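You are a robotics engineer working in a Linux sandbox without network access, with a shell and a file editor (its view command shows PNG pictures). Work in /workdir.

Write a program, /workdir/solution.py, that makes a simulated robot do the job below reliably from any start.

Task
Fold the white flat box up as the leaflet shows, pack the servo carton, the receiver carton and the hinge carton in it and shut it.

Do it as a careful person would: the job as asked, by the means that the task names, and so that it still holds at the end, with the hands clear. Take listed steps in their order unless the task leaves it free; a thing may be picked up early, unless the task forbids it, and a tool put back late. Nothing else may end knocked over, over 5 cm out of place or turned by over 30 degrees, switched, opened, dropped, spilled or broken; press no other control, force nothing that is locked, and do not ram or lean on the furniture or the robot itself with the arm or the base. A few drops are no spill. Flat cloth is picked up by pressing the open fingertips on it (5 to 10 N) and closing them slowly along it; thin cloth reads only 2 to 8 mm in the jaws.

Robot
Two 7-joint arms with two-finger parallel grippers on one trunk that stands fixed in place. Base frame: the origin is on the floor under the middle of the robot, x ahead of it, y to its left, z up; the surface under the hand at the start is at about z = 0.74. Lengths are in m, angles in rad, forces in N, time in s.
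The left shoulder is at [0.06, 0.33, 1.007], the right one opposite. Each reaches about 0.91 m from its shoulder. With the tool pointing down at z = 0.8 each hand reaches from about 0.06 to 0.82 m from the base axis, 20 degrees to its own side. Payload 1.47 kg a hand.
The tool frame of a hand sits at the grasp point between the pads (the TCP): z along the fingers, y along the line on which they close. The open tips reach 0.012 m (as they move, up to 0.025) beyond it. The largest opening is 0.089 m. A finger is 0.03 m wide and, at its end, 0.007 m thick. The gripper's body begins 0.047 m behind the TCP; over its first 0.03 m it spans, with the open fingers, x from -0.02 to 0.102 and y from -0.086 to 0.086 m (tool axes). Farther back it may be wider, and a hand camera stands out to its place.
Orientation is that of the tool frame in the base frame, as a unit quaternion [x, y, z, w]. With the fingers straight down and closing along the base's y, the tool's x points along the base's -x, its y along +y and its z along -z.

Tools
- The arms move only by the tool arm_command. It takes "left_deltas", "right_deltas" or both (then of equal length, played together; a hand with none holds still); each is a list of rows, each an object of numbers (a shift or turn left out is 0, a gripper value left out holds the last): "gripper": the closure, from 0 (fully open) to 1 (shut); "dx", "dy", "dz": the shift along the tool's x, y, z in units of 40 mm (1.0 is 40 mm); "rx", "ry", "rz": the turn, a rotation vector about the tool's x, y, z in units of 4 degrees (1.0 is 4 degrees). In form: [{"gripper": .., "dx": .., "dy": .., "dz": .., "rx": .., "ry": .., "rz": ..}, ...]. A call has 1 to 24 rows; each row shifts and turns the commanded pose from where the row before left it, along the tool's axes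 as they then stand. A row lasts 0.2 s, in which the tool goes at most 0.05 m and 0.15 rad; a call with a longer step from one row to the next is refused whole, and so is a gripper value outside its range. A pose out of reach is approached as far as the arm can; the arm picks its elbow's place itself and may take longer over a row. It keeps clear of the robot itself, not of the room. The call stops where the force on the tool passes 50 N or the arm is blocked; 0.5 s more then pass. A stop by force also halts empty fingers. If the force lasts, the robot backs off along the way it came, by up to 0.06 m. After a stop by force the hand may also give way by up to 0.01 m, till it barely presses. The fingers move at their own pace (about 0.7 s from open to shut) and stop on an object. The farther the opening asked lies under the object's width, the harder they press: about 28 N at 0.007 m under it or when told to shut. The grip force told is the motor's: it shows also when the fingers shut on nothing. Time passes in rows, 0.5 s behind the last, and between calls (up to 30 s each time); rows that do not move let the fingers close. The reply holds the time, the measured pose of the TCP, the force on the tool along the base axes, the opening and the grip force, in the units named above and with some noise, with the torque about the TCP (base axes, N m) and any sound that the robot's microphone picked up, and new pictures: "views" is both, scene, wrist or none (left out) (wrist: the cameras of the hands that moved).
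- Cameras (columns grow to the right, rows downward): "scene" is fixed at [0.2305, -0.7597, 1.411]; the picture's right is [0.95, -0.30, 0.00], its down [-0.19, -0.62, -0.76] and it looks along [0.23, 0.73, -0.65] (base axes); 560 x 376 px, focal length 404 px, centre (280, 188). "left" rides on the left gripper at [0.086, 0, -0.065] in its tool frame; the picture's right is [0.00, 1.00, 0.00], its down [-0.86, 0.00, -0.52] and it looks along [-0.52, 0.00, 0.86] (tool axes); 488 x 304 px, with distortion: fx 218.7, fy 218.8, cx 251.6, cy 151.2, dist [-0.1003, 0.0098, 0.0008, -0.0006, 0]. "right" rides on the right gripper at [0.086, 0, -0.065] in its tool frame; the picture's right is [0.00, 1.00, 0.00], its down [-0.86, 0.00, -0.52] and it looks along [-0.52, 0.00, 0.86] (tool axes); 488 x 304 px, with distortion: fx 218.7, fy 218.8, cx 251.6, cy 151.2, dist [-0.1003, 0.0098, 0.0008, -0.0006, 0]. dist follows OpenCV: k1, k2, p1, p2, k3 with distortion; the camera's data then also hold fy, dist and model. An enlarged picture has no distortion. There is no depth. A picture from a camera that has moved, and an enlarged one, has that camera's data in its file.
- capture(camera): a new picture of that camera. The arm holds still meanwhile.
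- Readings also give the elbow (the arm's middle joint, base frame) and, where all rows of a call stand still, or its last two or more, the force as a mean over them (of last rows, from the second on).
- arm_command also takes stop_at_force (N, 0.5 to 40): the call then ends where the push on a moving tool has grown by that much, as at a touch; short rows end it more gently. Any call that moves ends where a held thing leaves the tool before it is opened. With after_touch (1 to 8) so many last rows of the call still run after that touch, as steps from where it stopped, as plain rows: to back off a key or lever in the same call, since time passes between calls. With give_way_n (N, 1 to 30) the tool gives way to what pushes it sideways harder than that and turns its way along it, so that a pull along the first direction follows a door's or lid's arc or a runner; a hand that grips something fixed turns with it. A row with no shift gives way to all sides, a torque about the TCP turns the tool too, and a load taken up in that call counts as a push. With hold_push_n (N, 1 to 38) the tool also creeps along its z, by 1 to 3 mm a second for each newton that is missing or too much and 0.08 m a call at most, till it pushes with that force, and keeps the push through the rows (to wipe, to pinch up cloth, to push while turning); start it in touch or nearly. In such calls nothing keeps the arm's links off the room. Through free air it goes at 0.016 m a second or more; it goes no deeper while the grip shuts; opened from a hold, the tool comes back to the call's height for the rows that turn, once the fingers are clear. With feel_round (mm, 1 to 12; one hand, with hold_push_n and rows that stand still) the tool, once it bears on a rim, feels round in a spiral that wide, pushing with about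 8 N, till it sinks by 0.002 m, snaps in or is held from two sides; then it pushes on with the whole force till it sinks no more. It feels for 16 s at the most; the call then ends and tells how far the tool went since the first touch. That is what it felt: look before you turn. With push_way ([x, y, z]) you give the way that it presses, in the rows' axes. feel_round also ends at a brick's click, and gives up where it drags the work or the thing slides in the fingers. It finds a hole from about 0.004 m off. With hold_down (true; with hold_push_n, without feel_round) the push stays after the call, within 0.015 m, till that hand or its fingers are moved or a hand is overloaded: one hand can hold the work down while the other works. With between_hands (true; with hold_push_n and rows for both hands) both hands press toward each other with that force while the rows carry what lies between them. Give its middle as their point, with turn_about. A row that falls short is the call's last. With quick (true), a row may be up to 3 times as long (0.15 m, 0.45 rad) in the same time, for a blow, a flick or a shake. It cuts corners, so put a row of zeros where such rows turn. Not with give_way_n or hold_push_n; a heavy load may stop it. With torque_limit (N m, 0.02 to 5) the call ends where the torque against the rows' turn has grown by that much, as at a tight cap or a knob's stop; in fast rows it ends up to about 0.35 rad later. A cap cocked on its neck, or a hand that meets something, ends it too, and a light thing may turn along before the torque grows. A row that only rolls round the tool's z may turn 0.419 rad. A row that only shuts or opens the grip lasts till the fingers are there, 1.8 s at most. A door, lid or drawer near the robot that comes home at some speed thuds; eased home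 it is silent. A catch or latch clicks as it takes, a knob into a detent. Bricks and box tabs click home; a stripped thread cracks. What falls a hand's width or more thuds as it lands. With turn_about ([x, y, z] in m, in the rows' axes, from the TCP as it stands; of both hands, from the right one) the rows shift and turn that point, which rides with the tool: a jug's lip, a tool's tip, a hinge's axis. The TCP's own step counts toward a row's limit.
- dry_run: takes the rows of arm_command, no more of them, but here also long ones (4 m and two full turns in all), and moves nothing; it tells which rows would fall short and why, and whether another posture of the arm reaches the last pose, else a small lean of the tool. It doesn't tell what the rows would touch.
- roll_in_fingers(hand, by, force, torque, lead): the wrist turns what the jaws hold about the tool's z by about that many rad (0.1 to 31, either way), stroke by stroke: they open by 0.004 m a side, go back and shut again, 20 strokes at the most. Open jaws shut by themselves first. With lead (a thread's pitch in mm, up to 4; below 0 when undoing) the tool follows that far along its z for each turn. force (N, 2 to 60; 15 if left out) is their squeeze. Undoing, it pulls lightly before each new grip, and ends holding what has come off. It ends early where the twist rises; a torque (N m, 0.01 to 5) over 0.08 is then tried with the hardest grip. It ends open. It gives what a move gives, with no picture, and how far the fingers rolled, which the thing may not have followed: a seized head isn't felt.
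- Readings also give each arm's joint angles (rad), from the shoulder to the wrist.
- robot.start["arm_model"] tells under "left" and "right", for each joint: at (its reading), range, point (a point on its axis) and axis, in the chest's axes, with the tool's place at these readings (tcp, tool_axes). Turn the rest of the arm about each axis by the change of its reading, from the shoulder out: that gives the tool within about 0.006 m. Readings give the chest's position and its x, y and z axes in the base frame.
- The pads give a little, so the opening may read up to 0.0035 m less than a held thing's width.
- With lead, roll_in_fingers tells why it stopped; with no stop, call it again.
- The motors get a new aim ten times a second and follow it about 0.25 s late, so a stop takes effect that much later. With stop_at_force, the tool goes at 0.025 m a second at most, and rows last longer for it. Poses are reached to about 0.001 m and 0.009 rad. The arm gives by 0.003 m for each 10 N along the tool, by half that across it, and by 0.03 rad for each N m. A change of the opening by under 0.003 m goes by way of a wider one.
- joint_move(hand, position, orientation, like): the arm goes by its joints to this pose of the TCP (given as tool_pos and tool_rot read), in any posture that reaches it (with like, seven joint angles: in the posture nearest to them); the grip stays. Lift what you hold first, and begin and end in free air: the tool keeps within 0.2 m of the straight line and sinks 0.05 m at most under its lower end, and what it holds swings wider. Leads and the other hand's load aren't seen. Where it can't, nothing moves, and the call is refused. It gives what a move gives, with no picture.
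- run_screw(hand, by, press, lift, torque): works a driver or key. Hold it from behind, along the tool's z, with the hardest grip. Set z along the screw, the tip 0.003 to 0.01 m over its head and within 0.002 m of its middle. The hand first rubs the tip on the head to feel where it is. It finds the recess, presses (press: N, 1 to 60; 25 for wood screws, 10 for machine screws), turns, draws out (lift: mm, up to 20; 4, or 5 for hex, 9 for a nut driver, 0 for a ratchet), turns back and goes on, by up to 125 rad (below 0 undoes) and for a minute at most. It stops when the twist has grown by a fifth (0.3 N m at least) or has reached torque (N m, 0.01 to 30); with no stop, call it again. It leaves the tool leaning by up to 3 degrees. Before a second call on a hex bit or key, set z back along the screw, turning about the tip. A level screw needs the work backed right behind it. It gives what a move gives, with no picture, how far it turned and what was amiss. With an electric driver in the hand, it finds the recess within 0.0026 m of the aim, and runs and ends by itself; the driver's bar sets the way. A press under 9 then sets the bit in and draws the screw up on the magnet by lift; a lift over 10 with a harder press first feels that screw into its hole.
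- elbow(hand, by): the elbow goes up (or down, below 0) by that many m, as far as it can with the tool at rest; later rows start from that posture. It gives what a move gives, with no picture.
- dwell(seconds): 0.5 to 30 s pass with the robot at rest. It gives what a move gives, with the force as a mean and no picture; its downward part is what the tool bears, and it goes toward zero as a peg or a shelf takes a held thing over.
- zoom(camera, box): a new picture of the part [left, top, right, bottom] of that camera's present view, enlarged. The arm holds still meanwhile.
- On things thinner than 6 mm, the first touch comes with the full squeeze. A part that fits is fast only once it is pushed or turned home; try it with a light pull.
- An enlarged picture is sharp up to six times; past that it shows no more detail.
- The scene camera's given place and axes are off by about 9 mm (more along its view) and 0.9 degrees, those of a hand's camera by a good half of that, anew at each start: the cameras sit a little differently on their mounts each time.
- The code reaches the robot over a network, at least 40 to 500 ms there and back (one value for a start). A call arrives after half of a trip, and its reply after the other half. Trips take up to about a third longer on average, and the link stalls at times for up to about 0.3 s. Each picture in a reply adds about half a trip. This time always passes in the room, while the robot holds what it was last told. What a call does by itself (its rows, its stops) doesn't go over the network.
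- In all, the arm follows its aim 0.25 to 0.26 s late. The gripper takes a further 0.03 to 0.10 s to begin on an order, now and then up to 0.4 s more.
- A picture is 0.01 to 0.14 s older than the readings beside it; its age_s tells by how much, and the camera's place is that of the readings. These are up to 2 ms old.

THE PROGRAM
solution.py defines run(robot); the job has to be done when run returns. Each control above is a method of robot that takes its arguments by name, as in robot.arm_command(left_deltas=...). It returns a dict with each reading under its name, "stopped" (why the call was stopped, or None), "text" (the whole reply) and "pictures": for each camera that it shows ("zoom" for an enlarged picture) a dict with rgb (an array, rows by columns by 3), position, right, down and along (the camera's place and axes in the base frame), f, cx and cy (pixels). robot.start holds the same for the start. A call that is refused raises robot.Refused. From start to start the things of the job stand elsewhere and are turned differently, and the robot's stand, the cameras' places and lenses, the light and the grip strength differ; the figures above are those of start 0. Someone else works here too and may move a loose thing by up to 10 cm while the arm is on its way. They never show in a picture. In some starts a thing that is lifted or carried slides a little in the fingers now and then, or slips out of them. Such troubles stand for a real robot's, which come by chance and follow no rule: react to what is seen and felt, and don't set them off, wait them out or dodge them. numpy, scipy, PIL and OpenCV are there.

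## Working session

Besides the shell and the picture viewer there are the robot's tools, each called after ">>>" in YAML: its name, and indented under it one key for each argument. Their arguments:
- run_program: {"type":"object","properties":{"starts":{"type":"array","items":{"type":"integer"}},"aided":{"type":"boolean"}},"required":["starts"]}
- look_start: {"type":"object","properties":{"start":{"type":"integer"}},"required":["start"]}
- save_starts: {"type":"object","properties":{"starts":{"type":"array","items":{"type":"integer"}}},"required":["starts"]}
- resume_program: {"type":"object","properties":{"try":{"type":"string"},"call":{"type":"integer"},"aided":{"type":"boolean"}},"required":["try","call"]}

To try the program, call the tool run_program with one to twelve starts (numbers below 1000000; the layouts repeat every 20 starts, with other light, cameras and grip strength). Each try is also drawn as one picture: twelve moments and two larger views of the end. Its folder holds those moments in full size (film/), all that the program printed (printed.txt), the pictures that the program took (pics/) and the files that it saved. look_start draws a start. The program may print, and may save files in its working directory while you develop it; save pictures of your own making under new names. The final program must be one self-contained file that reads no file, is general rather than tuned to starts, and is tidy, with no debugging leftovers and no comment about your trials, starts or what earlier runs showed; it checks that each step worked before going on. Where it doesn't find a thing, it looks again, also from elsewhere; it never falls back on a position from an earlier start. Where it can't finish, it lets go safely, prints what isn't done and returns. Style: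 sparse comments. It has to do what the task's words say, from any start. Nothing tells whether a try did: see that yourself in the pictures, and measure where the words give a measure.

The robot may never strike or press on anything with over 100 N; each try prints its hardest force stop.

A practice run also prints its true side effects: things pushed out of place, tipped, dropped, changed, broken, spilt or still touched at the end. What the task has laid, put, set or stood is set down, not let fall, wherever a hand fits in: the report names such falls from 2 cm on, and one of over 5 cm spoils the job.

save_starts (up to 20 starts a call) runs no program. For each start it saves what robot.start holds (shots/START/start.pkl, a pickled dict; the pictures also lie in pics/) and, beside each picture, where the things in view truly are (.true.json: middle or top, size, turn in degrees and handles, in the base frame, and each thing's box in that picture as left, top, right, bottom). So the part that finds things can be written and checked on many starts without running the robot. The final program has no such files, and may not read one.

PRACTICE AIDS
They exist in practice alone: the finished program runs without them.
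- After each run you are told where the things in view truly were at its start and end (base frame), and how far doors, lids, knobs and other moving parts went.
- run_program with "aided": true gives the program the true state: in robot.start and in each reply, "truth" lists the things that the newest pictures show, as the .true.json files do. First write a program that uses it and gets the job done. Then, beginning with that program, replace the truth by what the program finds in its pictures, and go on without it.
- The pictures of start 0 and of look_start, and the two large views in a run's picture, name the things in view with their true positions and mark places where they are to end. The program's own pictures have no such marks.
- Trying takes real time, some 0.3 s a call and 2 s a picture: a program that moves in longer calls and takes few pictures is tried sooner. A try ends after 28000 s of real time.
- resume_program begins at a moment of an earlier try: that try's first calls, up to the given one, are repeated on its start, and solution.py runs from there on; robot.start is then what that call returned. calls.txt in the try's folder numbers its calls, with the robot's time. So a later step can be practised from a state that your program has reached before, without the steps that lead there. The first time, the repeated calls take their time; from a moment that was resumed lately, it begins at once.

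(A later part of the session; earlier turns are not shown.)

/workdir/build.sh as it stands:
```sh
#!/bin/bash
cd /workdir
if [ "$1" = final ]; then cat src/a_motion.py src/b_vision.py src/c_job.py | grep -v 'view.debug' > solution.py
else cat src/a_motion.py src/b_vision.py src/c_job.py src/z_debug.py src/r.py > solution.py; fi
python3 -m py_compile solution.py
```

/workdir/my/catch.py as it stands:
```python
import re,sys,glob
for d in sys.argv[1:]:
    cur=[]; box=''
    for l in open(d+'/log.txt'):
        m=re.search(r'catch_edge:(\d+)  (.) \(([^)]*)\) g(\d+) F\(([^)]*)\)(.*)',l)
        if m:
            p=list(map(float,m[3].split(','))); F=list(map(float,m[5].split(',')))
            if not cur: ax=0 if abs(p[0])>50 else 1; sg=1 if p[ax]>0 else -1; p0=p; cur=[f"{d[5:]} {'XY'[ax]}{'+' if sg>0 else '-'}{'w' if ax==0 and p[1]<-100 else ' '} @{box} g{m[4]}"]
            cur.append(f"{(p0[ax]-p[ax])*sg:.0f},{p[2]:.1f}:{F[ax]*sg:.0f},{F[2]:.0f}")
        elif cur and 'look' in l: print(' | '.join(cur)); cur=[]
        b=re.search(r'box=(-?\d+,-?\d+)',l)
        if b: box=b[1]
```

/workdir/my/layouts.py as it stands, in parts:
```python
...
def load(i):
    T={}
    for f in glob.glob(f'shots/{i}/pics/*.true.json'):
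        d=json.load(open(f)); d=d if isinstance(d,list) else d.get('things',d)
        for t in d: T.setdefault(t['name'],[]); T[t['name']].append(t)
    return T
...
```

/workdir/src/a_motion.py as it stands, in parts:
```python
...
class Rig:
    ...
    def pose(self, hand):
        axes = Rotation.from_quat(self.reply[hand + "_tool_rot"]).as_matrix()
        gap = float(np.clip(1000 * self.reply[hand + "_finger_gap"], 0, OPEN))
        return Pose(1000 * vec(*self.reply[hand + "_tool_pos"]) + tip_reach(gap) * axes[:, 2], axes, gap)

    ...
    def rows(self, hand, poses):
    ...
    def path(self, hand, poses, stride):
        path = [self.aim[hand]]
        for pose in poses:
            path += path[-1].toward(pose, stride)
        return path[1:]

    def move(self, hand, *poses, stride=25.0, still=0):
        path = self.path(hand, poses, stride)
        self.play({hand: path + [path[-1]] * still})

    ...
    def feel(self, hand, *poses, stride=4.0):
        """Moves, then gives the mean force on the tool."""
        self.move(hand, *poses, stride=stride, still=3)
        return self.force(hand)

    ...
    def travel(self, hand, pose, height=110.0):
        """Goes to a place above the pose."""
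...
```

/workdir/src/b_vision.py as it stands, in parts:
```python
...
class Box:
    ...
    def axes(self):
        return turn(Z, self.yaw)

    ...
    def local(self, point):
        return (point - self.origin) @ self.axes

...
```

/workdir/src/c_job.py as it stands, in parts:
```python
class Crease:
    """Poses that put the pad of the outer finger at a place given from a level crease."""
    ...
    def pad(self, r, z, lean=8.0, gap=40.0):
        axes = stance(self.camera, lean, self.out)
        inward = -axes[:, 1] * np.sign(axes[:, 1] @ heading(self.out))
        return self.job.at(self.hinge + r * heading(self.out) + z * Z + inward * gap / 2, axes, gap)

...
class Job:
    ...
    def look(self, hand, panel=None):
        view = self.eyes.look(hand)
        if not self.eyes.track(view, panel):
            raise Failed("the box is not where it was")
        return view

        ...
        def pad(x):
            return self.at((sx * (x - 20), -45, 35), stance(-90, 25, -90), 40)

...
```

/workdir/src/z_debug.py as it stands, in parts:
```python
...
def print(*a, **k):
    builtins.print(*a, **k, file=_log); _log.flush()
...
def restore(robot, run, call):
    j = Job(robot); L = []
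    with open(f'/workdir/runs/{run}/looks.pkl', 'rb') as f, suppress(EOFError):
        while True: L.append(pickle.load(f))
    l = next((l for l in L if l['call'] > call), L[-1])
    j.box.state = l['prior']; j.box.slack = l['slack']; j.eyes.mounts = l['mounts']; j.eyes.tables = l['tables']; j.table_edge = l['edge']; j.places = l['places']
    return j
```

View /workdir/my/m.png

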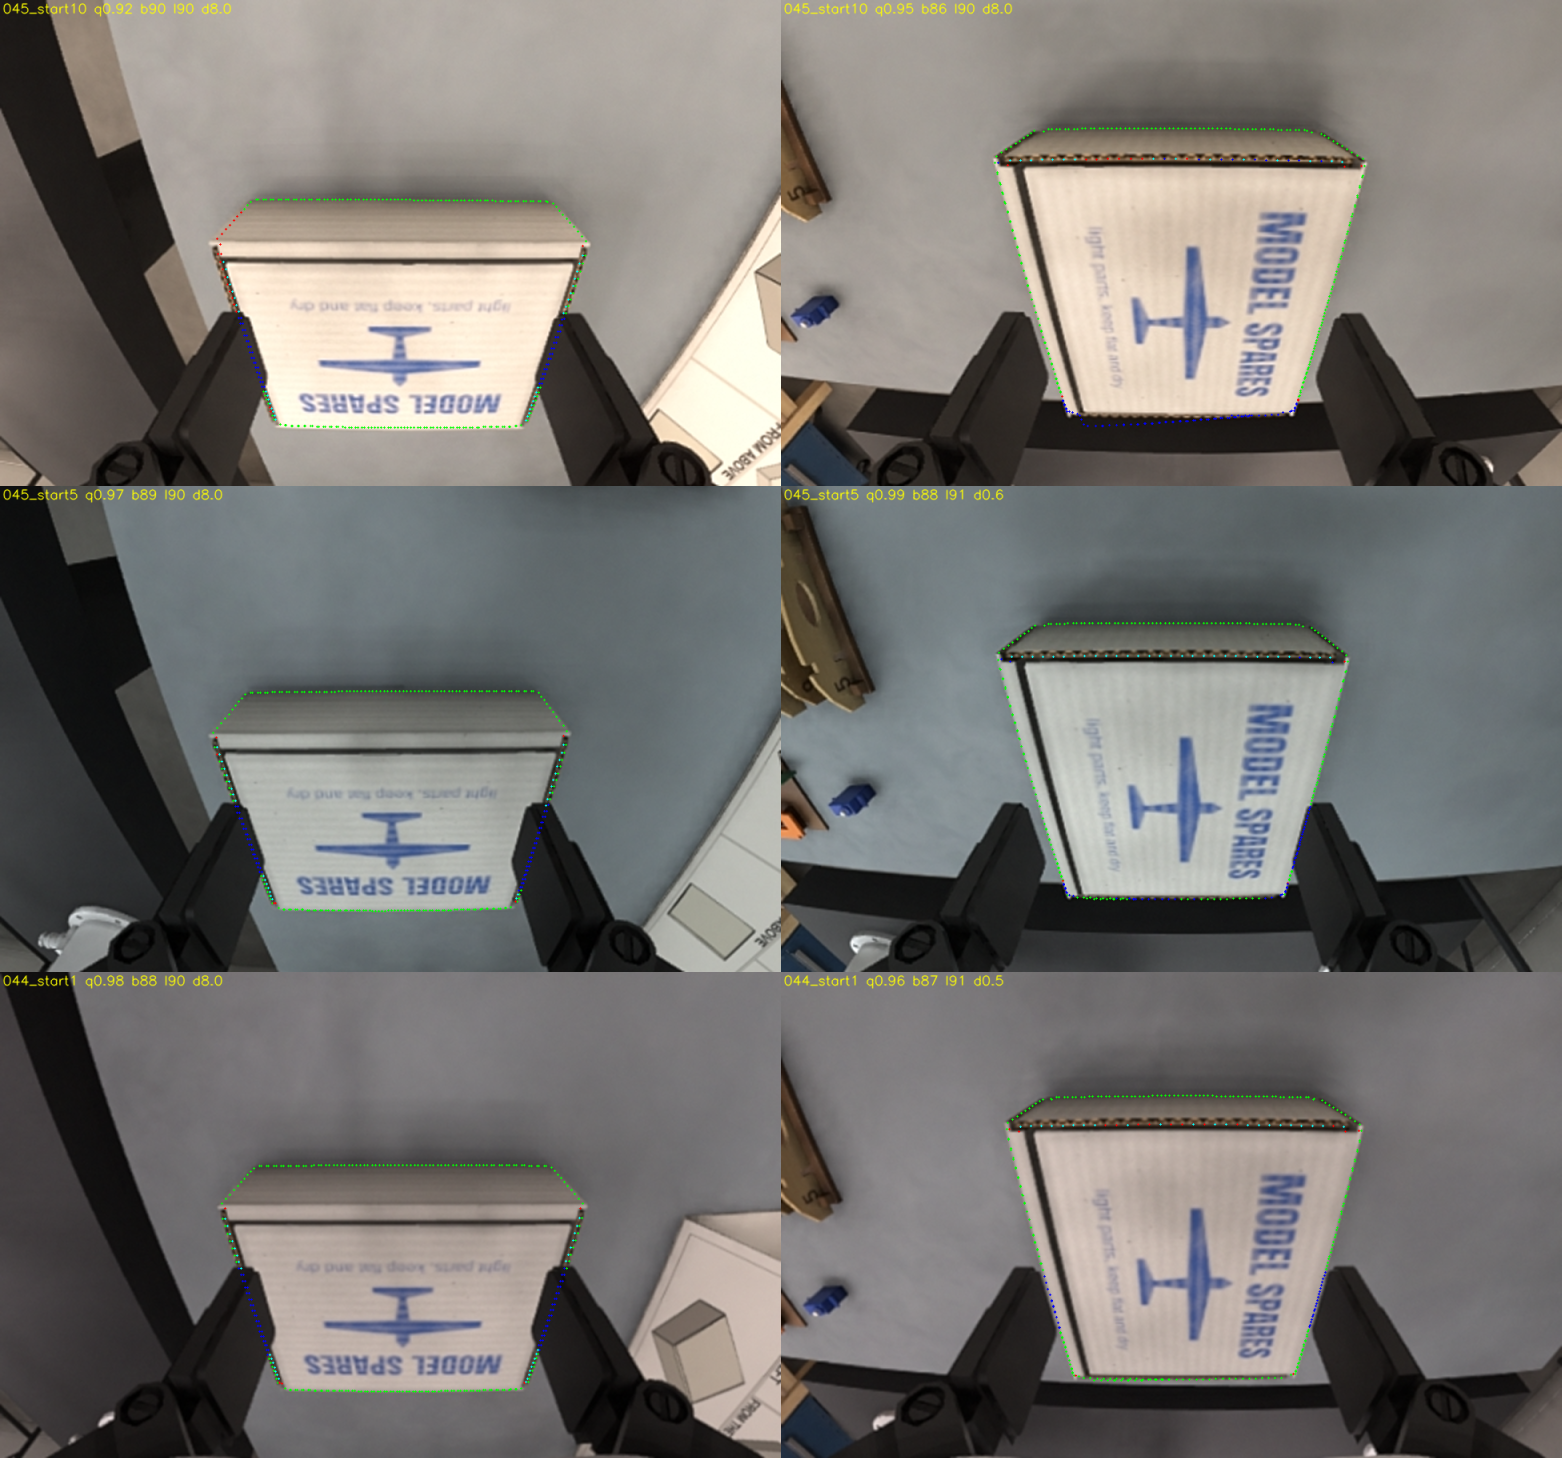

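```bash
cd /workdir && python3 my/catch.py runs/044_start* runs/045_start* runs/041_start* | cut -c1-170; grep -v NOTE runs/046_start7/log.txt | cut -c1-160 | head -30; grep -n "NOTE" runs/045_start7/log.txt | cut -c1-330 | head -8
```

```text
044_start1 X-  @403,-106 g41 | -0,3.0:4,13 | 15,3.4:12,4 | 18,3.8:11,1 | 36,42.6:9,4
044_start1 X+  @412,-105 g40 | 0,3.3:1,2 | 14,3.6:10,0 | 15,3.2:10,1 | 18,3.2:11,1 | 32,39.0:8,3
044_start1 Y+  @404,-105 g40 | 0,3.7:0,2 | 10,3.4:12,1 | 31,44.6:12,9
044_start1 X-w @399,-20 g41 | -0,3.8:0,1 | -0,3.8:0,4 | 10,3.3:12,2 | 26,34.2:14,8
044_start1 X+w @400,-20 g40 | 0,3.6:-0,2 | 12,3.6:12,0 | 26,34.3:10,4
044_start1 Y-  @397,-20 g40 | -0,3.6:-0,1 | -1,3.1:0,4 | 11,4.1:18,1 | 25,35.5:16,12
044_start2 X-  @423,-154 g41 | -0,3.8:2,6 | 13,3.2:11,2 | 33,42.4:13,9
044_start2 X+  @429,-154 g40 | 0,3.7:-0,2 | 13,3.9:11,0 | 30,41.8:9,5
044_start2 Y+  @423,-153 g40 | 0,3.7:0,1 | 0,3.6:0,4 | 10,3.3:14,3 | 29,43.1:15,11
044_start2 X-w @420,-76 g40 | -0,3.6:1,4 | 12,3.4:10,0 | 13,4.2:11,-0 | 29,35.6:10,4
044_start2 X+w @424,-76 g40 | 0,4.0:0,0 | -0,3.5:-0,2 | 12,3.5:11,-0 | 25,34.2:11,4
044_start2 Y-  @421,-76 g40 | -0,3.3:0,2 | 10,3.8:16,1 | 25,35.8:15,11
045_start10 X-  @419,-40 g40 | -0,3.5:1,3 | 12,3.6:10,-0 | 14,4.1:10,-0 | 33,42.5:10,6
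045_start10 X+  @427,-39 g40 | 0,3.6:-0,3 | 13,4.4:10,0 | 14,4.2:10,0 | 31,41.9:8,4
045_start10 Y+  @422,-39 g40 | 0,3.7:0,1 | 0,3.6:0,5 | 10,3.4:13,2 | 29,41.8:15,11
045_start10 X-w @416,45 g40 | -0,3.4:1,8 | 14,3.7:11,0 | 28,34.9:13,7
045_start10 X+w @419,46 g40 | 0,3.7:-1,3 | 13,4.3:12,0 | 27,34.7:10,4
045_start10 Y-  @417,46 g40 | -0,3.6:-0,5 | 11,4.7:17,0 | 26,36.0:15,11
045_start5 X-  @419,-150 g40 | -0,3.6:2,5 | 14,3.4:11,2 | 15,3.4:14,4 | 33,42.4:11,7
045_start5 X+  @428,-149 g40 | 0,3.6:-1,3 | 13,3.3:9,1 | 16,3.3:10,0 | 32,39.8:9,3
045_start5 Y+  @421,-149 g40 | 0,3.7:1,4 | 9,3.4:14,2 | 31,44.3:14,12
045_start5 X-w @418,-70 g40 | -0,3.4:1,3 | 10,3.4:12,2 | 26,34.3:15,8
045_start5 X+w @420,-69 g40 | 0,3.5:-0,2 | 12,4.3:11,-0 | 27,35.0:10,4
045_start5 Y-  @418,-69 g40 | -0,3.6:-0,3 | 11,4.0:16,0 | 25,35.4:14,9
045_start7 X-  @419,-200 g41 | -0,3.3:2,7
045_start7 X-  @418,-202 g40 | -0,3.3:1,4 | 20,6.3:6,4 | 23,7.5:-0,0
045_start7 X-  @418,-202 g41 | -0,3.1:4,5 | 18,6.3:1,3
045_start7 X-  @419,-202 g40 | -0,3.5:0,6 | 14,3.3:11,3 | 17,3.3:13,2 | 20,4.5:13,-0 | 22,5.7:13,0 | 39,45.0:0,0
045_start7 X-  @419,-200 g40 | -0,3.9:0,3 | 14,3.9:11,1 | 36,40.9:6,2
045_start7 X+  @424,-200 g40 | 0,3.5:-0,2 | 11,4.6:12,-0 | 29,42.9:9,5
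045_start7 Y+  @420,-199 g40 | 0,3.5:0,1 | -1,3.3:1,6 | 9,3.3:14,5 | 9,3.4:14,3 | 30,44.2:14,11
045_start7 X-w @417,-116 g71 | -0,5.5:1,4 | 10,6.7:10,-0 | 26,38.0:12,7
045_start7 X+w @419,-116 g40 | 0,3.5:-0,3 | 11,3.8:11,0 | 26,35.5:9,4
045_start7 Y-  @417,-116 g40 | -0,3.5:0,4 | 12,5.6:16,0 | 26,35.5:14,9
045_start8 X-  @401,-114 g41 | -0,3.6:1,6 | 13,4.0:9,-0 | 15,3.8:11,0 | 34,42.5:10,5
045_start8 X+  @409,-114 g40 | 0,3.7:-1,2 | 13,3.4:11,0 | 31,41.8:10,4
045_start8 Y+  @404,-114 g40 | 0,3.6:1,5 | 10,3.6:13,1 | 30,44.5:14,11
045_start8 X-w @400,-32 g71 | -0,5.3:1,5 | 12,6.8:11,-0 | 28,36.7:12,7
045_start8 X+w @402,-32 g40 | 0,3.6:-0,2 | 12,4.4:12,0 | 26,35.9:11,6
045_start8 Y-  @400,-31 g40 | -0,3.8:-0,3 | 11,3.9:15,0 | 26,35.6:14,10
041_start0 X-  @472,-140 g40 | -0,3.5:-0,2 | 12,3.6:11,0 | 31,42.6:12,8
041_start0 X+  @477,-140 g41 | 0,3.8:-0,3 | 13,3.8:12,-0 | 30,42.0:10,4
041_start0 Y+  @473,-140 g40 | 0,3.7:-0,2 | 10,3.2:12,1 | 29,43.1:14,10
041_start12 X-  @400,-124 g41 | -0,3.3:4,11 | 14,3.3:13,5 | 16,3.6:11,0 | 33,41.4:11,6
041_start12 X+  @408,-124 g40 | 0,3.7:0,1 | -1,3.5:-0,4 | 12,3.4:11,2 | 15,3.7:10,2 | 16,3.6:12,1 | 33,40.1:9,4
041_start12 Y+  @400,-124 g40 | 0,3.9:0,-0 | 0,3.6:0,3 | 11,3.5:14,2 | 30,42.5:16,12
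041_start12 X-w @403,-45 g70 | -0,5.7:0,0 | -0,5.4:1,5 | 13,5.7:10,0 | 15,6.3:12,-0 | 28,35.7:9,3
041_start12 X+w @406,-45 g40 | 0,3.4:-0,3 | 13,3.4:11,1 | 28,35.1:10,5
041_start12 Y-  @403,-45 g40 | -0,3.5:1,3 | 11,5.7:18,1 | 26,36.3:15,11
041_start6 X-  @473,-116 g41 | -0,3.7:2,6 | 12,3.6:11,0 | 32,42.9:12,8
041_start6 X+  @478,-115 g40 | 0,3.8:0,1 | -0,3.6:-0,3 | 13,3.5:11,0 | 30,41.3:10,5
041_start6 Y+  @474,-115 g41 | 0,3.7:1,4 | 9,3.9:12,0 | 30,44.8:13,10
041_start6 X-w @478,-29 g41 | -0,3.5:4,9 | 13,3.2:12,3 | 26,34.3:13,7
041_start6 X+w @480,-28 g40 | 0,3.6:-0,2 | 10,4.0:12,0 | 25,34.9:10,5
041_start6 Y-  @479,-29 g40 | -0,3.5:0,5 | 11,4.7:16,1 | 25,35.2:14,9
041_start9 X-  @423,-177 g40 | -0,3.2:1,8 | 14,3.6:11,1 | 33,41.9:13,8
041_start9 X+  @429,-177 g40 | 0,3.5:-0,2 | 13,3.7:11,0 | 31,42.0:9,5
041_start9 Y+  @425,-177 g40 | 0,3.4:1,3 | 10,3.5:12,0 | 30,44.5:14,11
041_start9 X-w @427,-95 g40 | -0,3.5:0,3 | 10,3.8:11,0 | 26,34.4:13,7
041_start9 X+w @430,-93 g40 | 0,3.6:-0,2 | 13,4.1:11,1 | 26,34.5:10,4
041_start9 Y-  @428,-93 g40 | -0,3.5:0,4 | 11,4.9:17,0 | 26,36.9:14,11
[2] run:3 jump r box=419,-200,0
[0.595, -0.618, 0.061, 2.902, -0.072, 0.749, 2.265] [-0.0477, -0.3996, 1.2765] []
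[4] run:6  r (-136.6,32.6,3.4) g41 F(-2.0,-3.3,7.8) 
[5] run:8  r (-133.7,32.7,3.7) g41 F(-3.0,-1.0,6.3) 
-3 [0.454, -0.209, 0.204, 3.021, -0.18, 0.223, 2.398] [-0.5  0.7  1.4] [-1.6 -0.8 24.7]
[6] run:8  r (-131.8,32.4,3.6) g41 F(-2.6,-0.9,5.3) 
-1 [0.449, -0.204, 0.202, 3.018, -0.183, 0.223, 2.396] [-0.6  0.4  1.3] [-1.8 -0.4 24.8]
[7] run:8  r (-129.4,32.7,3.5) g42 F(-4.7,-0.8,8.5) 
1 [0.443, -0.197, 0.201, 3.011, -0.187, 0.222, 2.389] [-0.2  0.7  1.2] [-1.8 -0.3 24.7]
[8] run:8  r (-128.7,32.9,3.5) g42 F(-5.6,0.2,7.9) 
3 [0.445, -0.194, 0.197, 3.007, -0.182, 0.225, 2.381] [-1.5  0.9  0.7] [-1.7 -0.7 24.7]
[9] run:8  r (-128.3,32.9,3.6) g42 F(-7.7,1.7,6.6) 
5 [0.447, -0.192, 0.194, 3.004, -0.178, 0.227, 2.375] [-3.1  0.9  0.1] [-1.6 -0.6 24.4]
[10] run:8  r (-127.8,32.8,3.4) g43 F(-9.5,2.7,4.7) 
7 [0.447, -0.188, 0.192, 3.002, -0.175, 0.229, 2.37] [-4.7  0.8 -0.7] [-1.3 -0.8 24. ]
[11] run:8  r (-126.6,31.9,3.6) g43 F(-10.0,2.1,2.7) box=420,-200,1
9 [0.443, -0.187, 0.19, 2.998, -0.176, 0.23, 2.365] [-5.5 -0.1 -1.1] [ 0.1 -1.3 23.4]
[12] run:8  r (-124.2,31.3,3.4) g43 F(-10.9,1.7,2.8) box=423,-200,1
11 [0.44, -0.182, 0.185, 2.993, -0.176, 0.23, 2.354] [-5.  -0.7 -1.9] [ 1.1 -1.5 22.9]
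[13] run:8  r (-122.1,30.8,3.7) g43 F(-10.4,1.4,0.7) box=425,-200,1
13 [0.433, -0.178, 0.185, 2.99, -0.182, 0.23, 2.351] [-4.9 -1.2 -2.1] [ 2.  -1.8 22.8]
47:   NOTE 49 ['stopped in row 9 (right hand): the force on the tool passed its limit at 50 N (the readings are from after the stop); the commanded pose is now the measured one']
237:   NOTE 262 ['stopped in row 4 (left hand): the held thing left the tool; the commanded pose is now the measured one']
249:   NOTE 276 ['heard: click, click']
366:   NOTE 429 ['stopped in row 4 (left hand): the held thing left the tool; the commanded pose is now the measured one']
394:   NOTE 453 ['stopped in row 11 (left hand): the held thing left the tool; the commanded pose is now the measured one']
```

```bash
cd /workdir && ls runs/045_start7; sed -n 44,52p runs/045_start7/calls.txt | cut -c1-250; sed -n 38,125p runs/045_start7/log.txt | grep -v "^ *File\|^ *\^\|Traceback" | cut -c1-150
```

```text
calls.txt
film
film.png
log.txt
looks.pkl
pics
printed.txt
solution.py
44 83.7 s arm_command
45 85.9 s joint_move
46 86.0 s capture
47 87.9 s arm_command
48 89.6 s arm_command
49 91.9 s arm_command
50 92.1 s capture
51 93.4 s arm_command
52 95.3 s arm_command
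[39] look:1 look 12 
   FIT fold_sides/hold q0.85 [ 419.1 -200.8    0.1] err [ 0.1 -0.8  0.1] 
[41] hold:6  l (0.2,44.8,8.7) g50 F(-0.1,-0.6,4.5) 
[42] hold:6  l (-0.3,44.8,8.1) g52 F(-1.5,1.0,18.8) 
[43] hold:6  l (-0.6,44.7,8.0) g53 F(-2.0,-0.5,25.0) 
[45] get_under:3 jump r 
[46] look:1 look 13 
   FIT fold_sides/fold_side/get_under q0.72 [ 418.7 -198.7    0.1] err [-0.3  1.3  0.1] 
[48] catch_edge:10  r (-136.7,32.3,3.3) g41 F(-2.2,-2.4,6.7) 
   NOTE 49 ['stopped in row 9 (right hand): the force on the tool passed its limit at 50 N (the readings are from after the stop); the commanded pose 
    F = _feel(self, hand, *a, **k); note(hand); return F
    self.move(hand, *poses, stride=stride, still=3)
    ~~~~~~~~~^^^^^^^^^^^^^^^^^^^^^^^^^^^^^^^^^^^^^^
    self.play({hand: path + [path[-1]] * still})
    ~~~~~~~~~^^^^^^^^^^^^^^^^^^^^^^^^^^^^^^^^^^^
    raise Failed(f"an arm was stopped: {stopped}")
<run_path>.Failed: an arm was stopped: stopped in row 9 (right hand): the force on the tool passed its limit at 50 N (the readings are from after the 

Trying again: an arm was stopped: stopped in row 9 (right hand): the force on the tool passed its limit at 50 N (the readings are from after the stop)
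[58] overview:1 jump r rbe=1 rfe=1 box=418,-202,0
[59] overview:2 look 14 
   FIT find_box q0.83 [ 417.4 -200.     0.3] err [-0.6  2.   0.3] 
[61] overview:1 jump l 
[62] overview:2 look 15 
   CARTON hinge (array([648.8, 100.6, 749. ]), 91, (52, 32, 18)) ([0.647, 0.102, 0.749], 87.0, 0)
   CARTON servo (array([342.4,  60.9, 750. ]), 148, (56, 36, 20)) ([0.342, 0.062, 0.75], -33.0, 0)
   CARTON receiver (array([550.2, 116. , 749. ]), 172, (58, 36, 18)) ([0.549, 0.117, 0.749], 171.0, 0)
[63] park:2 jump r 
[65] hover:2 jump l 
[66] look:1 look 16 
   FIT fold_sides/hold q0.94 [ 418.1 -202.2    0.3] err [ 0.1 -0.2  0.3] 
[68] hold:6  l (-0.7,44.4,8.9) g50 F(-0.2,0.8,6.4) 
[69] hold:6  l (-1.1,44.1,8.1) g52 F(-0.8,-1.0,17.3) 
[70] hold:6  l (-1.4,44.1,8.1) g53 F(-2.3,-0.4,26.2) 
[72] get_under:3 jump r 
[73] look:1 look 17 
   FIT fold_sides/fold_side/get_under q0.70 [ 417.5 -199.2    0.2] err [-0.5  2.8  0.2] 
[75] catch_edge:10  r (-136.4,32.6,3.3) g40 F(-1.3,-1.2,3.7) 
[76] catch_edge:18  r (-116.8,32.8,6.3) g40 F(-5.8,2.0,3.5) 
[77] catch_edge:18  r (-113.5,32.5,7.5) g40 F(0.0,0.1,0.3) 
[80] get_under:3 jump r 
[81] look:1 look 18 
   FIT fold_sides/fold_side/get_under q0.71 [ 417.9 -199.4    0.2] err [-0.1  2.6  0.2] 
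   FIT fold_sides/fold_side/get_under q0.72 [ 417.8 -199.3    0.2] err [-0.2  2.7  0.2] 
   FIT fold_sides/fold_side/get_under q0.73 [ 417.9 -199.9    0.2] err [-0.1  2.1  0.2] 
   FIT fold_sides/fold_side/get_under q0.67 [ 417.1 -199.9    0. ] err [-0.9  2.1  0. ] 
   FIT fold_sides/fold_side/get_under q0.33 [ 417.4 -199.7    0.1] err [-0.6  2.3  0.1] 
   FIT fold_sides/fold_side/get_under q0.29 [ 417.4 -199.8    0. ] err [-0.6  2.2  0. ] 
   FIT fold_sides/fold_side/get_under q0.30 [ 417.4 -199.7    0.1] err [-0.6  2.3  0.1] 
   FIT fold_sides/fold_side/get_under q0.36 [ 417.4 -199.7    0. ] err [-0.6  2.3  0. ] 
[83] catch_edge:10  r (-136.2,32.7,3.1) g41 F(-3.7,-0.6,5.1) 
[84] catch_edge:18  r (-117.8,31.5,6.3) g41 F(-1.1,0.1,3.1) box=419,-202,0
[87] get_under:3 jump r 
[88] look:1 look 19 
   FIT fold_sides/fold_side/get_under q0.72 [ 418.3 -199.3    0.2] err [-0.7  2.7  0.2] 
   FIT fold_sides/fold_side/get_under q0.72 [ 418.3 -199.2    0.2] err [-0.7  2.8  0.2] 
   FIT fold_sides/fold_side/get_under q0.73 [ 418.4 -199.8    0.2] err [-0.6  2.2  0.2] 
   FIT fold_sides/fold_side/get_under q0.67 [ 417.6 -199.7   -0. ] err [-1.4  2.3 -0. ] 
   FIT fold_sides/fold_side/get_under q0.33 [ 417.9 -199.5    0. ] err [-1.1  2.5  0. ] 
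   FIT fold_sides/fold_side/get_under q0.28 [ 417.9 -199.6   -0. ] err [-1.1  2.4 -0. ] 
   FIT fold_sides/fold_side/get_under q0.30 [ 417.9 -199.6    0. ] err [-1.1  2.4  0. ] 
   FIT fold_sides/fold_side/get_under q0.36 [ 417.9 -199.5    0. ] err [-1.1  2.5  0. ] 
[90] catch_edge:10  r (-135.8,31.3,3.5) g40 F(-0.4,-3.0,5.5) 
[91] catch_edge:18  r (-122.1,31.3,3.3) g43 F(-11.4,0.5,3.2) box=424,-201,1
[92] catch_edge:18  r (-119.3,30.6,3.3) g43 F(-12.9,0.9,1.5) box=427,-201,1
[93] catch_edge:18  r (-115.8,29.8,4.5) g43 F(-12.9,0.5,-0.0) rs=1 box=431,-201,2
[94] catch_edge:18  r (-113.8,29.6,5.7) g43 F(-13.3,0.1,0.2) rs=2 box=433,-201,2
[95] catch_edge:28  r (-96.8,32.5,45.0) g40 F(-0.2,-0.2,0.1) rs=7 box=434,-200,2
    overbend(angle + (min(3 + 1.5 * short, 8) if short < 12 else 0))
    ~~~~~~~~^^^^^^^^^^^^^^^^^^^^^^^^^^^^^^^^^^^^^^^^^^^^^^^^^^^^^^^^
    self.raise_panel("right", ("side", sx), catch, fold, 53.5, angle)
    ~~~~~~~~~~~~~~~~^^^^^^^^^^^^^^^^^^^^^^^^^^^^^^^^^^^^^^^^^^^^^^^^^
    self.get_under(hand, panel, catch, length)
    ~~~~~~~~~~~~~~^^^^^^^^^^^^^^^^^^^^^^^^^^^^
    raise Failed("a panel's edge would not lift")
<run_path>.Failed: a panel's edge would not lift

Trying again: a panel's edge would not lift.
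```

```bash
cd /workdir && cat > src/r.py <<'E'
def run(robot):
    j = restore(robot, '045_start7', 44); rig = j.rig
    c = Crease(j, (-96.5, 32), 180, -90)
    def show(t): print(t, np.round(rig.reply['right_joint angles'],2).tolist(), rig.reply['right_elbow'], rig.reply['time_s'], rig.pose('right').tip - rig.aim['right'].tip)
    for k in range(4):
        rig.travel('right', c.pad(43.5, 0)); show('above')
        j.look('right')
        rig.move('right', c.pad(61.5, 40), c.pad(60.5, 5)); show('down')
        rig.feel('right', c.pad(59.5, -.5)); show('touch')
        try: rig.feel('right', c.pad(52.5, -.5), c.pad(53.5-(13 if k else 4), -.5+.3*(13 if k else 4)), stride=3)
        except Failed: pass
        show('pushed')
        rig.feel('right', c.pad(61.5, 2)); show('back')
E
./build.sh
```

```text
(no output)
```

>>> resume_program:
  try: "045_start7"
  call: 44
  aided: true

```text
start 7: the program ran to its end; ended at 135 s after 30 calls; force stops 0; side effects: parcel is still touched; picture: runs/047_start7/film.png
truly, at the start (base frame, m): white flat box middle [0.484, -0.166, 0.741], turned 160.0 degrees; servo carton middle [0.342, 0.062, 0.75], turned -33.0 degrees; white flat box inside top [0.483, -0.168, 0.743], turned 160.0 degrees; receiver carton middle [0.549, 0.117, 0.749], turned 171.0 degrees; hinge carton middle [0.647, 0.102, 0.749], turned 87.0 degrees; aileron servo middle [0.377, 0.255, 0.756], turned -82.0 degrees; wing rib middle [0.538, 0.204, 0.761], turned -90.0 degrees; wing rib middle [0.533, 0.232, 0.761], turned -90.0 degrees; white flat box back wall middle [0.446, -0.268, 0.741], turned to -0.0 degrees (shut 90.0, open 0.0); white flat box right back ear middle [0.331, -0.224, 0.741], turned to 0.0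 degrees (shut 90.0, open 0.0); wing rib middle [0.541, 0.26, 0.761], turned -90.0 degrees; white flat box right side middle [0.368, -0.123, 0.741], turned to 0.0 degrees (shut 90.0, open 0.0); wing rib middle [0.535, 0.288, 0.761], turned -90.0 degrees; wing rib middle [0.54, 0.316, 0.761], turned -90.0 degrees; white flat box lid middle [0.41, -0.364, 0.741], turned to 0.0 degrees (shut 90.0, open 0.0); white flat box right lid wing middle [0.303, -0.328, 0.741], turned to 0.0 degrees (shut 90.0, open 0.0)
truly, at the end (base frame, m): white flat box middle [0.43, -0.199, 0.741], turned -178.0 degrees; white flat box inside top [0.43, -0.201, 0.743], turned -178.0 degrees; hinge carton middle [0.647, 0.102, 0.749], turned 87.0 degrees; white flat box right side middle [0.307, -0.204, 0.742], turned to 1.3 degrees (shut 90.0, open 0.0); white flat box front wall middle [0.426, -0.091, 0.742], turned to 0.1 degrees (shut 90.0, open 0.0); white flat box right front ear middle [0.303, -0.097, 0.742], turned to 0.0 degrees (shut 90.0, open 0.0); white flat box wall top middle [0.425, -0.061, 0.742], turned to -0.0 degrees (shut 90.0, open 0.0); white flat box inner wall middle [0.424, -0.032, 0.742], turned to 0.0 degrees (shut 90.0, open 0.0); white flat box left front ear middle [0.549, -0.087, 0.742], turned to 0.1 degrees (shut 90.0, open 0.0); white flat box left side middle [0.553, -0.195, 0.742], turned to 0.2 degrees (shut 90.0, open 0.0); white flat box right back ear middle [0.311, -0.311, 0.742], turned to 0.2 degrees (shut 90.0, open 0.0); white flat box back wall middle [0.434, -0.308, 0.741], turned to 0.0 degrees (shut 90.0, open 0.0); white flat box left back ear middle [0.557, -0.302, 0.742], turned to 0.3 degrees (shut 90.0, open 0.0); white flat box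 right lid wing middle [0.326, -0.418, 0.742], turned to 0.0 degrees (shut 90.0, open 0.0); white flat box lid middle [0.438, -0.41, 0.741], turned to -0.0 degrees (shut 90.0, open 0.0); white flat box left lid wing middle [0.55, -0.41, 0.742], turned to 0.0 degrees (shut 90.0, open 0.0)
truly, parts that move: white flat box back wall turns from 90 (shut) to 0 (open) degrees: -0 at the start, -0 to -0 on the way, 0 at the end; white flat box right back ear turns from 90 (shut) to 0 (open) degrees: 0 at the start, 0 to 0.2 on the way, 0.2 at the end; white flat box right side turns from 90 (shut) to 0 (open) degrees: 0 at the start, 0 to 1.3 on the way, 1.3 at the end; white flat box lid turns from 90 (shut) to 0 (open) degrees: 0 at the start, 0 to 0 on the way, -0 at the end; white flat box right lid wing turns from 90 (shut) to 0 (open) degrees: 0 at the start, 0 to 0 on the way, 0 at the end; white flat box front wall turns from 90 (shut) to 0 (open) degrees: 0 at the start, 0 to 0.2 on the way, 0.1 at the end; white flat box wall top turns from 90 (shut) to 0 (open) degrees: 0 at the start, 0 to 0 on the way, -0 at the end; white flat box inner wall turns from 90 (shut) to 0 (open) degrees: 0 at the start, 0 to 0 on the way, 0 at the end
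```

```bash
cd /workdir && grep -v "FIT\|look\|jump" runs/047_start7/log.txt | cut -c1-170; python3 - <<'E'
import pickle
s=pickle.load(open('/workdir/shots/7/start.pkl','rb'))
m=s['arm_model']['right']
print(type(m), m if not isinstance(m,dict) else {k:(v if k!='joints' else [j['range'] for j in v]) for k,v in m.items()})
E
```

```text
above [0.59, -0.62, 0.07, 2.9, -0.07, 0.75, 2.27] [-0.049, -0.396, 1.2757] 86.0 [-0.4  0.   0.2]
down [0.48, -0.24, 0.21, 3.03, -0.16, 0.24, 2.4] [0.0386, -0.3278, 1.3052] 88.0 [-0.2  0.4 -0.6]
[4] run:8  r (-135.9,32.7,3.4) g40 F(-1.7,-1.5,6.4) 
touch [0.45, -0.22, 0.22, 3.03, -0.18, 0.22, 2.41] [0.044, -0.3253, 1.3023] 89.7 [0.3 0.7 1.2]
[5] run:9  r (-128.3,32.6,3.5) g42 F(-5.6,1.8,4.3) 
pushed [0.44, -0.19, 0.21, 3.0, -0.18, 0.22, 2.39] [0.0495, -0.3195, 1.3037] 92.0 [-2.1  0.6  0.1]
[6] run:12  r (-137.6,31.1,4.4) g40 F(-0.1,0.3,-0.1) 
back [0.46, -0.23, 0.22, 3.04, -0.17, 0.22, 2.41] [0.0373, -0.3278, 1.3044] 94.1 [ 0.5 -0.9 -0.4]
above [0.58, -0.61, 0.08, 2.9, -0.06, 0.74, 2.26] [-0.049, -0.3968, 1.2752] 98.7 [ 0.6  0.2 -0.1]
down [0.46, -0.24, 0.23, 3.03, -0.15, 0.24, 2.4] [0.0406, -0.3271, 1.3042] 100.8 [ 0.2  0.  -1.1]
[12] run:8  r (-135.8,32.8,3.5) g41 F(-1.3,-2.7,6.3) 
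touch [0.44, -0.22, 0.24, 3.03, -0.17, 0.22, 2.4] [0.0435, -0.3244, 1.3028] 102.5 [0.4 0.8 1.3]
[13] run:9  r (-122.7,31.4,3.5) g44 F(-11.9,1.1,3.0) box=424,-200,1
pushed [0.42, -0.17, 0.22, 2.98, -0.16, 0.23, 2.35] [0.0569, -0.3193, 1.3057] 105.4 [-5.5 -0.6 -2.7]
[14] run:12  r (-137.4,32.2,4.1) g40 F(-0.1,-0.0,-0.3) rs=1
back [0.44, -0.23, 0.25, 3.04, -0.15, 0.22, 2.4] [0.0392, -0.3288, 1.3046] 107.9 [ 0.8  0.2 -0.6]
above [0.6, -0.62, 0.06, 2.9, -0.07, 0.74, 2.27] [-0.0462, -0.4003, 1.2731] 112.3 [-0.2 -0.8 -0.3]
down [0.48, -0.23, 0.19, 3.02, -0.18, 0.25, 2.39] [0.0407, -0.3288, 1.3053] 114.3 [-0.   0.6  0.3]
[20] run:8  r (-136.1,31.7,3.6) g41 F(-1.3,-1.3,4.0) 
touch [0.46, -0.21, 0.19, 3.02, -0.19, 0.22, 2.39] [0.0473, -0.327, 1.3063] 116.0 [ 0.1 -0.3  1.3]
[21] run:9  r (-124.2,30.7,3.4) g44 F(-12.4,1.2,2.3) box=427,-200,2
pushed [0.44, -0.16, 0.18, 2.97, -0.18, 0.24, 2.34] [0.0571, -0.3196, 1.3027] 118.8 [-7.  -1.4 -2.8]
[22] run:12  r (-138.8,31.4,5.1) g40 F(-0.2,0.3,0.3) 
back [0.46, -0.22, 0.2, 3.03, -0.18, 0.23, 2.39] [0.0402, -0.3261, 1.3029] 121.3 [-0.6 -0.6  0.4]
above [0.58, -0.6, 0.07, 2.89, -0.07, 0.74, 2.25] [-0.0418, -0.3939, 1.2799] 125.7 [-0.1 -0.2 -0.1]
down [0.47, -0.24, 0.18, 3.02, -0.16, 0.24, 2.35] [0.0393, -0.3268, 1.304] 127.7 [-0.7 -0.2  1. ]
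[28] run:8  r (-136.3,31.7,3.7) g40 F(-0.3,-1.2,2.7) 
touch [0.44, -0.2, 0.2, 3.02, -0.19, 0.21, 2.37] [0.0507, -0.3245, 1.3043] 129.4 [-0.1 -0.3  1.4]
[29] run:9  r (-124.9,30.6,3.2) g44 F(-14.5,-0.2,3.8) box=430,-199,2
pushed [0.43, -0.16, 0.17, 2.97, -0.17, 0.24, 2.31] [0.0618, -0.3203, 1.3035] 132.3 [-7.6 -1.6 -3. ]
[30] run:12  r (-138.3,32.1,4.9) g40 F(-0.1,-0.5,-0.2) 
back [0.45, -0.22, 0.2, 3.02, -0.17, 0.22, 2.36] [0.0447, -0.3254, 1.304] 134.8 [-0.1  0.1  0.1]
<class 'dict'> {'at': [1.56312, -0.70319, -0.86795, 2.05949, -0.51627, 1.58179, -2.31762], 'range': [[-3.05433, 3.05433], [-2.02458, 2.05949], [-3.05433, 3.05433], [-0.05236, 3.15905], [-3.05433, 3.05433], [-1.65806, 3.10669], [-3.05433, 3.05433]], 'point': [[0.06, -0.33, 0.0], [0.06, -0.33, 0.0], [0.0585, -0.5195, 0.2235], [0.0988, -0.4939, 0.2454], [0.359, -0.2691, 0.3166], [0.359, -0.2691, 0.3166], [0.4107, -0.2133, 0.2196]], 'axis': [[0.0, 0.0, 1.0], [-1.0, 0.0077, 0.0], [-0.005, -0.6466, 0.7628], [-0.642, 0.5869, 0.4934], [0.6793, 0.7338, 0.011], [-0.7338, 0.6794, -0.0002], [0.0002, -0.0001, -1.0]], 'slides': [False, False, False, False, False, False, False], 'tcp': [0.4107, -0.2133, 0.0698], 'tool_axes': [[-1.0, 0.0, -0.0002], [0.0, 1.0, -0.0001], [0.0002, -0.0001, -1.0]]}
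```

```bash
cd /workdir && cat > src/r.py <<'E'
def run(robot):
    j = restore(robot, '045_start7', 48); rig = j.rig
    c = Crease(j, (-96.5, 32), 180, -90)
    def show(t): print(t, np.round(rig.reply['right_joint angles'],2).tolist(), rig.reply['right_elbow'], rig.reply['time_s'], rig.pose('right').tip - rig.aim['right'].tip, rig.reply['right_finger_gap'], rig.reply['right_gripper_force'], j.box.local(rig.pose('right').tip), Rotation.from_matrix(rig.pose('right').axes@c.pad(0,0).axes.T).as_rotvec(degrees=True))
    rig.aim['right'] = c.pad(59.5, -.5); show('touch')
    way = c.pad(52.5, -.5), c.pad(40.5, -.5+.297*13)
    print(robot.dry_run(right_deltas=rig.rows('right', rig.path('right', way, 3)))['text'][:600])
    try: rig.feel('right', *way, stride=3)
    except Failed: print(rig.reply['text'])
    show('pushed')
    robot.capture(camera='right')
E
./build.sh
```

```text
(no output)
```

>>> resume_program:
  try: "045_start7"
  call: 48

```text
start 7: the program ran to its end; ended at 93 s after 3 calls; force stops 0; side effects: parcel is still touched; parcel right side is still touched; picture: runs/048_start7/film.png
truly, at the start (base frame, m): white flat box middle [0.484, -0.166, 0.741], turned 160.0 degrees; servo carton middle [0.342, 0.062, 0.75], turned -33.0 degrees; white flat box inside top [0.483, -0.168, 0.743], turned 160.0 degrees; receiver carton middle [0.549, 0.117, 0.749], turned 171.0 degrees; hinge carton middle [0.647, 0.102, 0.749], turned 87.0 degrees; aileron servo middle [0.377, 0.255, 0.756], turned -82.0 degrees; wing rib middle [0.538, 0.204, 0.761], turned -90.0 degrees; wing rib middle [0.533, 0.232, 0.761], turned -90.0 degrees; white flat box back wall middle [0.446, -0.268, 0.741], turned to -0.0 degrees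 (shut 90.0, open 0.0); white flat box right back ear middle [0.331, -0.224, 0.741], turned to 0.0 degrees (shut 90.0, open 0.0); wing rib middle [0.541, 0.26, 0.761], turned -90.0 degrees; white flat box right side middle [0.368, -0.123, 0.741], turned to 0.0 degrees (shut 90.0, open 0.0); wing rib middle [0.535, 0.288, 0.761], turned -90.0 degrees; wing rib middle [0.54, 0.316, 0.761], turned -90.0 degrees; white flat box lid middle [0.41, -0.364, 0.741], turned to 0.0 degrees (shut 90.0, open 0.0); white flat box right lid wing middle [0.303, -0.328, 0.741], turned to 0.0 degrees (shut 90.0, open 0.0)
truly, at the end (base frame, m): white flat box middle [0.419, -0.2, 0.741], turned -180.0 degrees; white flat box inside top [0.419, -0.202, 0.743], turned -180.0 degrees; hinge carton middle [0.647, 0.102, 0.749], turned 87.0 degrees; white flat box right side middle [0.296, -0.201, 0.741], turned to -0.0 degrees (shut 90.0, open 0.0); white flat box front wall middle [0.419, -0.092, 0.742], turned to 0.1 degrees (shut 90.0, open 0.0); white flat box right front ear middle [0.296, -0.093, 0.742], turned to 0.3 degrees (shut 90.0, open 0.0); white flat box wall top middle [0.418, -0.062, 0.742], turned to 0.0 degrees (shut 90.0, open 0.0); white flat box inner wall middle [0.418, -0.033, 0.742], turned to 0.0 degrees (shut 90.0, open 0.0); white flat box left side middle [0.542, -0.2, 0.742], turned to 0.0 degrees (shut 90.0, open 0.0); white flat box left front ear middle [0.542, -0.092, 0.742], turned to 0.0 degrees (shut 90.0, open 0.0); white flat box right back ear middle [0.297, -0.308, 0.742], turned to 0.2 degrees (shut 90.0, open 0.0); white flat box back wall middle [0.42, -0.308, 0.741], turned to 0.0 degrees (shut 90.0, open 0.0); white flat box left back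 ear middle [0.543, -0.307, 0.742], turned to 0.0 degrees (shut 90.0, open 0.0); white flat box right lid wing middle [0.308, -0.415, 0.742], turned to 0.0 degrees (shut 90.0, open 0.0); white flat box lid middle [0.42, -0.411, 0.742], turned to -0.0 degrees (shut 90.0, open 0.0); white flat box left lid wing middle [0.533, -0.414, 0.742], turned to -0.0 degrees (shut 90.0, open 0.0)
truly, parts that move: white flat box back wall turns from 90 (shut) to 0 (open) degrees: -0 at the start, -0 to -0 on the way, 0 at the end; white flat box right back ear turns from 90 (shut) to 0 (open) degrees: 0 at the start, 0 to 0.2 on the way, 0.2 at the end; white flat box right side turns from 90 (shut) to 0 (open) degrees: 0 at the start, 0 to 0 on the way, -0 at the end; white flat box lid turns from 90 (shut) to 0 (open) degrees: 0 at the start, 0 to 0 on the way, -0 at the end; white flat box right lid wing turns from 90 (shut) to 0 (open) degrees: 0 at the start, 0 to 0 on the way, 0 at the end; white flat box front wall turns from 90 (shut) to 0 (open) degrees: 0 at the start, 0 to 0.1 on the way, 0.1 at the end; white flat box wall top turns from 90 (shut) to 0 (open) degrees: 0 at the start, 0 to 0 on the way, 0 at the end; white flat box inner wall turns from 90 (shut) to 0 (open) degrees: 0 at the start, 0 to 0 on the way, 0 at the end
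```

```bash
cd /workdir && cat runs/048_start7/log.txt | cut -c1-250
```

```text
touch [0.46, -0.22, 0.22, 3.03, -0.17, 0.22, 2.41] [0.0451, -0.3254, 1.3035] 89.6 [-0.7  0.   0.9] 0.0407 1.7 [-136.9   32.     3.1] [-0.   0.4 -0. ]
every row is in reach
[1] run:7  r (-117.2,31.8,6.2) g40 F(-0.6,0.7,2.3) 
pushed [0.41, -0.18, 0.21, 2.98, -0.2, 0.22, 2.38] [0.055, -0.3206, 1.307] 92.7 [-0.  -0.2  0. ] 0.0398 0.0 [-117.2   31.8    6.2] [ 0.1 -0.2 -0.2]
```

```bash
cd /workdir && cat > src/r.py <<'E'
def run(robot):
    j = restore(robot, '045_start7', 48); rig = j.rig
    c = Crease(j, (-96.5, 32), 180, -90)
    rig.aim['right'] = c.pad(59.5, -.5)
    for slope in (.297, 0.15):
        for d in (-2, 1, 3, 5, 7, 9, 11):
            rig.feel('right', c.pad(53.5 - d, -.5 + slope * max(d - 1, 0)*13/12), stride=3)
        rig.feel('right', c.pad(61.5, 4)); rig.feel('right', c.pad(59.5, -.5))
E
./build.sh
```

```text
(no output)
```

>>> resume_program:
  try: "045_start7"
  call: 48

```text
start 7: the program crashed; ended at 99 s after 6 calls; force stops 1, the hardest at 50 N; side effects: parcel is still touched; picture: runs/049_start7/film.png
truly, at the start (base frame, m): white flat box middle [0.484, -0.166, 0.741], turned 160.0 degrees; servo carton middle [0.342, 0.062, 0.75], turned -33.0 degrees; white flat box inside top [0.483, -0.168, 0.743], turned 160.0 degrees; receiver carton middle [0.549, 0.117, 0.749], turned 171.0 degrees; hinge carton middle [0.647, 0.102, 0.749], turned 87.0 degrees; aileron servo middle [0.377, 0.255, 0.756], turned -82.0 degrees; wing rib middle [0.538, 0.204, 0.761], turned -90.0 degrees; wing rib middle [0.533, 0.232, 0.761], turned -90.0 degrees; white flat box back wall middle [0.446, -0.268, 0.741], turned to -0.0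 degrees (shut 90.0, open 0.0); white flat box right back ear middle [0.331, -0.224, 0.741], turned to 0.0 degrees (shut 90.0, open 0.0); wing rib middle [0.541, 0.26, 0.761], turned -90.0 degrees; white flat box right side middle [0.368, -0.123, 0.741], turned to 0.0 degrees (shut 90.0, open 0.0); wing rib middle [0.535, 0.288, 0.761], turned -90.0 degrees; wing rib middle [0.54, 0.316, 0.761], turned -90.0 degrees; white flat box lid middle [0.41, -0.364, 0.741], turned to 0.0 degrees (shut 90.0, open 0.0); white flat box right lid wing middle [0.303, -0.328, 0.741], turned to 0.0 degrees (shut 90.0, open 0.0)
truly, at the end (base frame, m): white flat box middle [0.419, -0.2, 0.741], turned -180.0 degrees; white flat box inside top [0.419, -0.202, 0.743], turned -180.0 degrees; hinge carton middle [0.647, 0.102, 0.749], turned 87.0 degrees; white flat box right side middle [0.296, -0.201, 0.741], turned to 0.0 degrees (shut 90.0, open 0.0); white flat box front wall middle [0.419, -0.092, 0.742], turned to 0.1 degrees (shut 90.0, open 0.0); white flat box right front ear middle [0.296, -0.094, 0.742], turned to 0.1 degrees (shut 90.0, open 0.0); white flat box wall top middle [0.419, -0.062, 0.742], turned to 0.0 degrees (shut 90.0, open 0.0); white flat box inner wall middle [0.419, -0.033, 0.742], turned to 0.0 degrees (shut 90.0, open 0.0); white flat box left side middle [0.543, -0.2, 0.742], turned to 0.0 degrees (shut 90.0, open 0.0); white flat box left front ear middle [0.542, -0.092, 0.742], turned to 0.0 degrees (shut 90.0, open 0.0); white flat box right back ear middle [0.297, -0.309, 0.742], turned to 0.1 degrees (shut 90.0, open 0.0); white flat box back wall middle [0.42, -0.309, 0.741], turned to -0.0 degrees (shut 90.0, open 0.0); white flat box left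 back ear middle [0.543, -0.307, 0.742], turned to 0.1 degrees (shut 90.0, open 0.0); white flat box right lid wing middle [0.308, -0.416, 0.742], turned to 0.0 degrees (shut 90.0, open 0.0); white flat box lid middle [0.42, -0.412, 0.741], turned to 0.0 degrees (shut 90.0, open 0.0); white flat box left lid wing middle [0.533, -0.415, 0.741], turned to -0.0 degrees (shut 90.0, open 0.0)
truly, parts that move: white flat box back wall turns from 90 (shut) to 0 (open) degrees: -0 at the start, -0 to -0 on the way, -0 at the end; white flat box right back ear turns from 90 (shut) to 0 (open) degrees: 0 at the start, 0 to 0.1 on the way, 0.1 at the end; white flat box right side turns from 90 (shut) to 0 (open) degrees: 0 at the start, 0 to 0 on the way, 0 at the end; white flat box lid turns from 90 (shut) to 0 (open) degrees: 0 at the start, 0 to 0 on the way, 0 at the end; white flat box right lid wing turns from 90 (shut) to 0 (open) degrees: 0 at the start, 0 to 0 on the way, 0 at the end; white flat box front wall turns from 90 (shut) to 0 (open) degrees: 0 at the start, 0 to 0.1 on the way, 0.1 at the end; white flat box right front ear turns from 90 (shut) to 0 (open) degrees: 0 at the start, 0 to 0.1 on the way, 0.1 at the end; white flat box wall top turns from 90 (shut) to 0 (open) degrees: 0 at the start, 0 to 0 on the way, 0 at the end
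Traceback (most recent call last):
  File "solution.py", line 1359, in run
    rig.feel('right', c.pad(53.5 - d, -.5 + slope * max(d - 1, 0)*13/12), stride=3)
    ~~~~~~~~^^^^^^^^^^^^^^^^^^^^^^^^^^^^^^^^^^^^^^^^^^^^^^^^^^^^^^^^^^^^^^^^^^^^^^^
  File "solution.py", line 1297, in _feel2
    F = _feel(self, hand, *a, **k); note(hand); return F
  File "solution.py", line 179, in feel
    self.move(hand, *poses, stride=stride, still=3)
    ~~~~~~~~~^^^^^^^^^^^^^^^^^^^^^^^^^^^^^^^^^^^^^^
  File "solution.py", line 166, in move
    self.play({hand: path + [path[-1]] * still})
    ~~~~~~~~~^^^^^^^^^^^^^^^^^^^^^^^^^^^^^^^^^^^
  File "solution.py", line 142, in play
    raise Failed(f"an arm was stopped: {stopped}")
<run_path>.Failed: an arm was stopped: stopped in row 4 (left hand): the force on the tool passed its limit at 50 N (the readings are from after the stop); the commanded pose is now the measured one
```

```bash
cd /workdir && cat runs/049_start7/log.txt | cut -c1-250
```

```text
[1] run:6  r (-135.8,32.3,2.7) g43 F(-9.7,-1.5,10.1) 
[2] run:6  r (-135.0,32.3,2.9) g44 F(-13.7,0.2,11.3) 
[3] run:6  r (-134.6,32.2,2.8) g45 F(-16.9,0.7,13.4) 
[4] run:6  r (-134.3,32.3,2.7) g45 F(-19.6,2.6,11.9) 
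[5] run:6  r (-134.2,32.2,2.7) g46 F(-21.8,6.1,6.2) 
   NOTE 6 ['stopped in row 4 (left hand): the force on the tool passed its limit at 50 N (the readings are from after the stop); the commanded pose is now the measured one']
```

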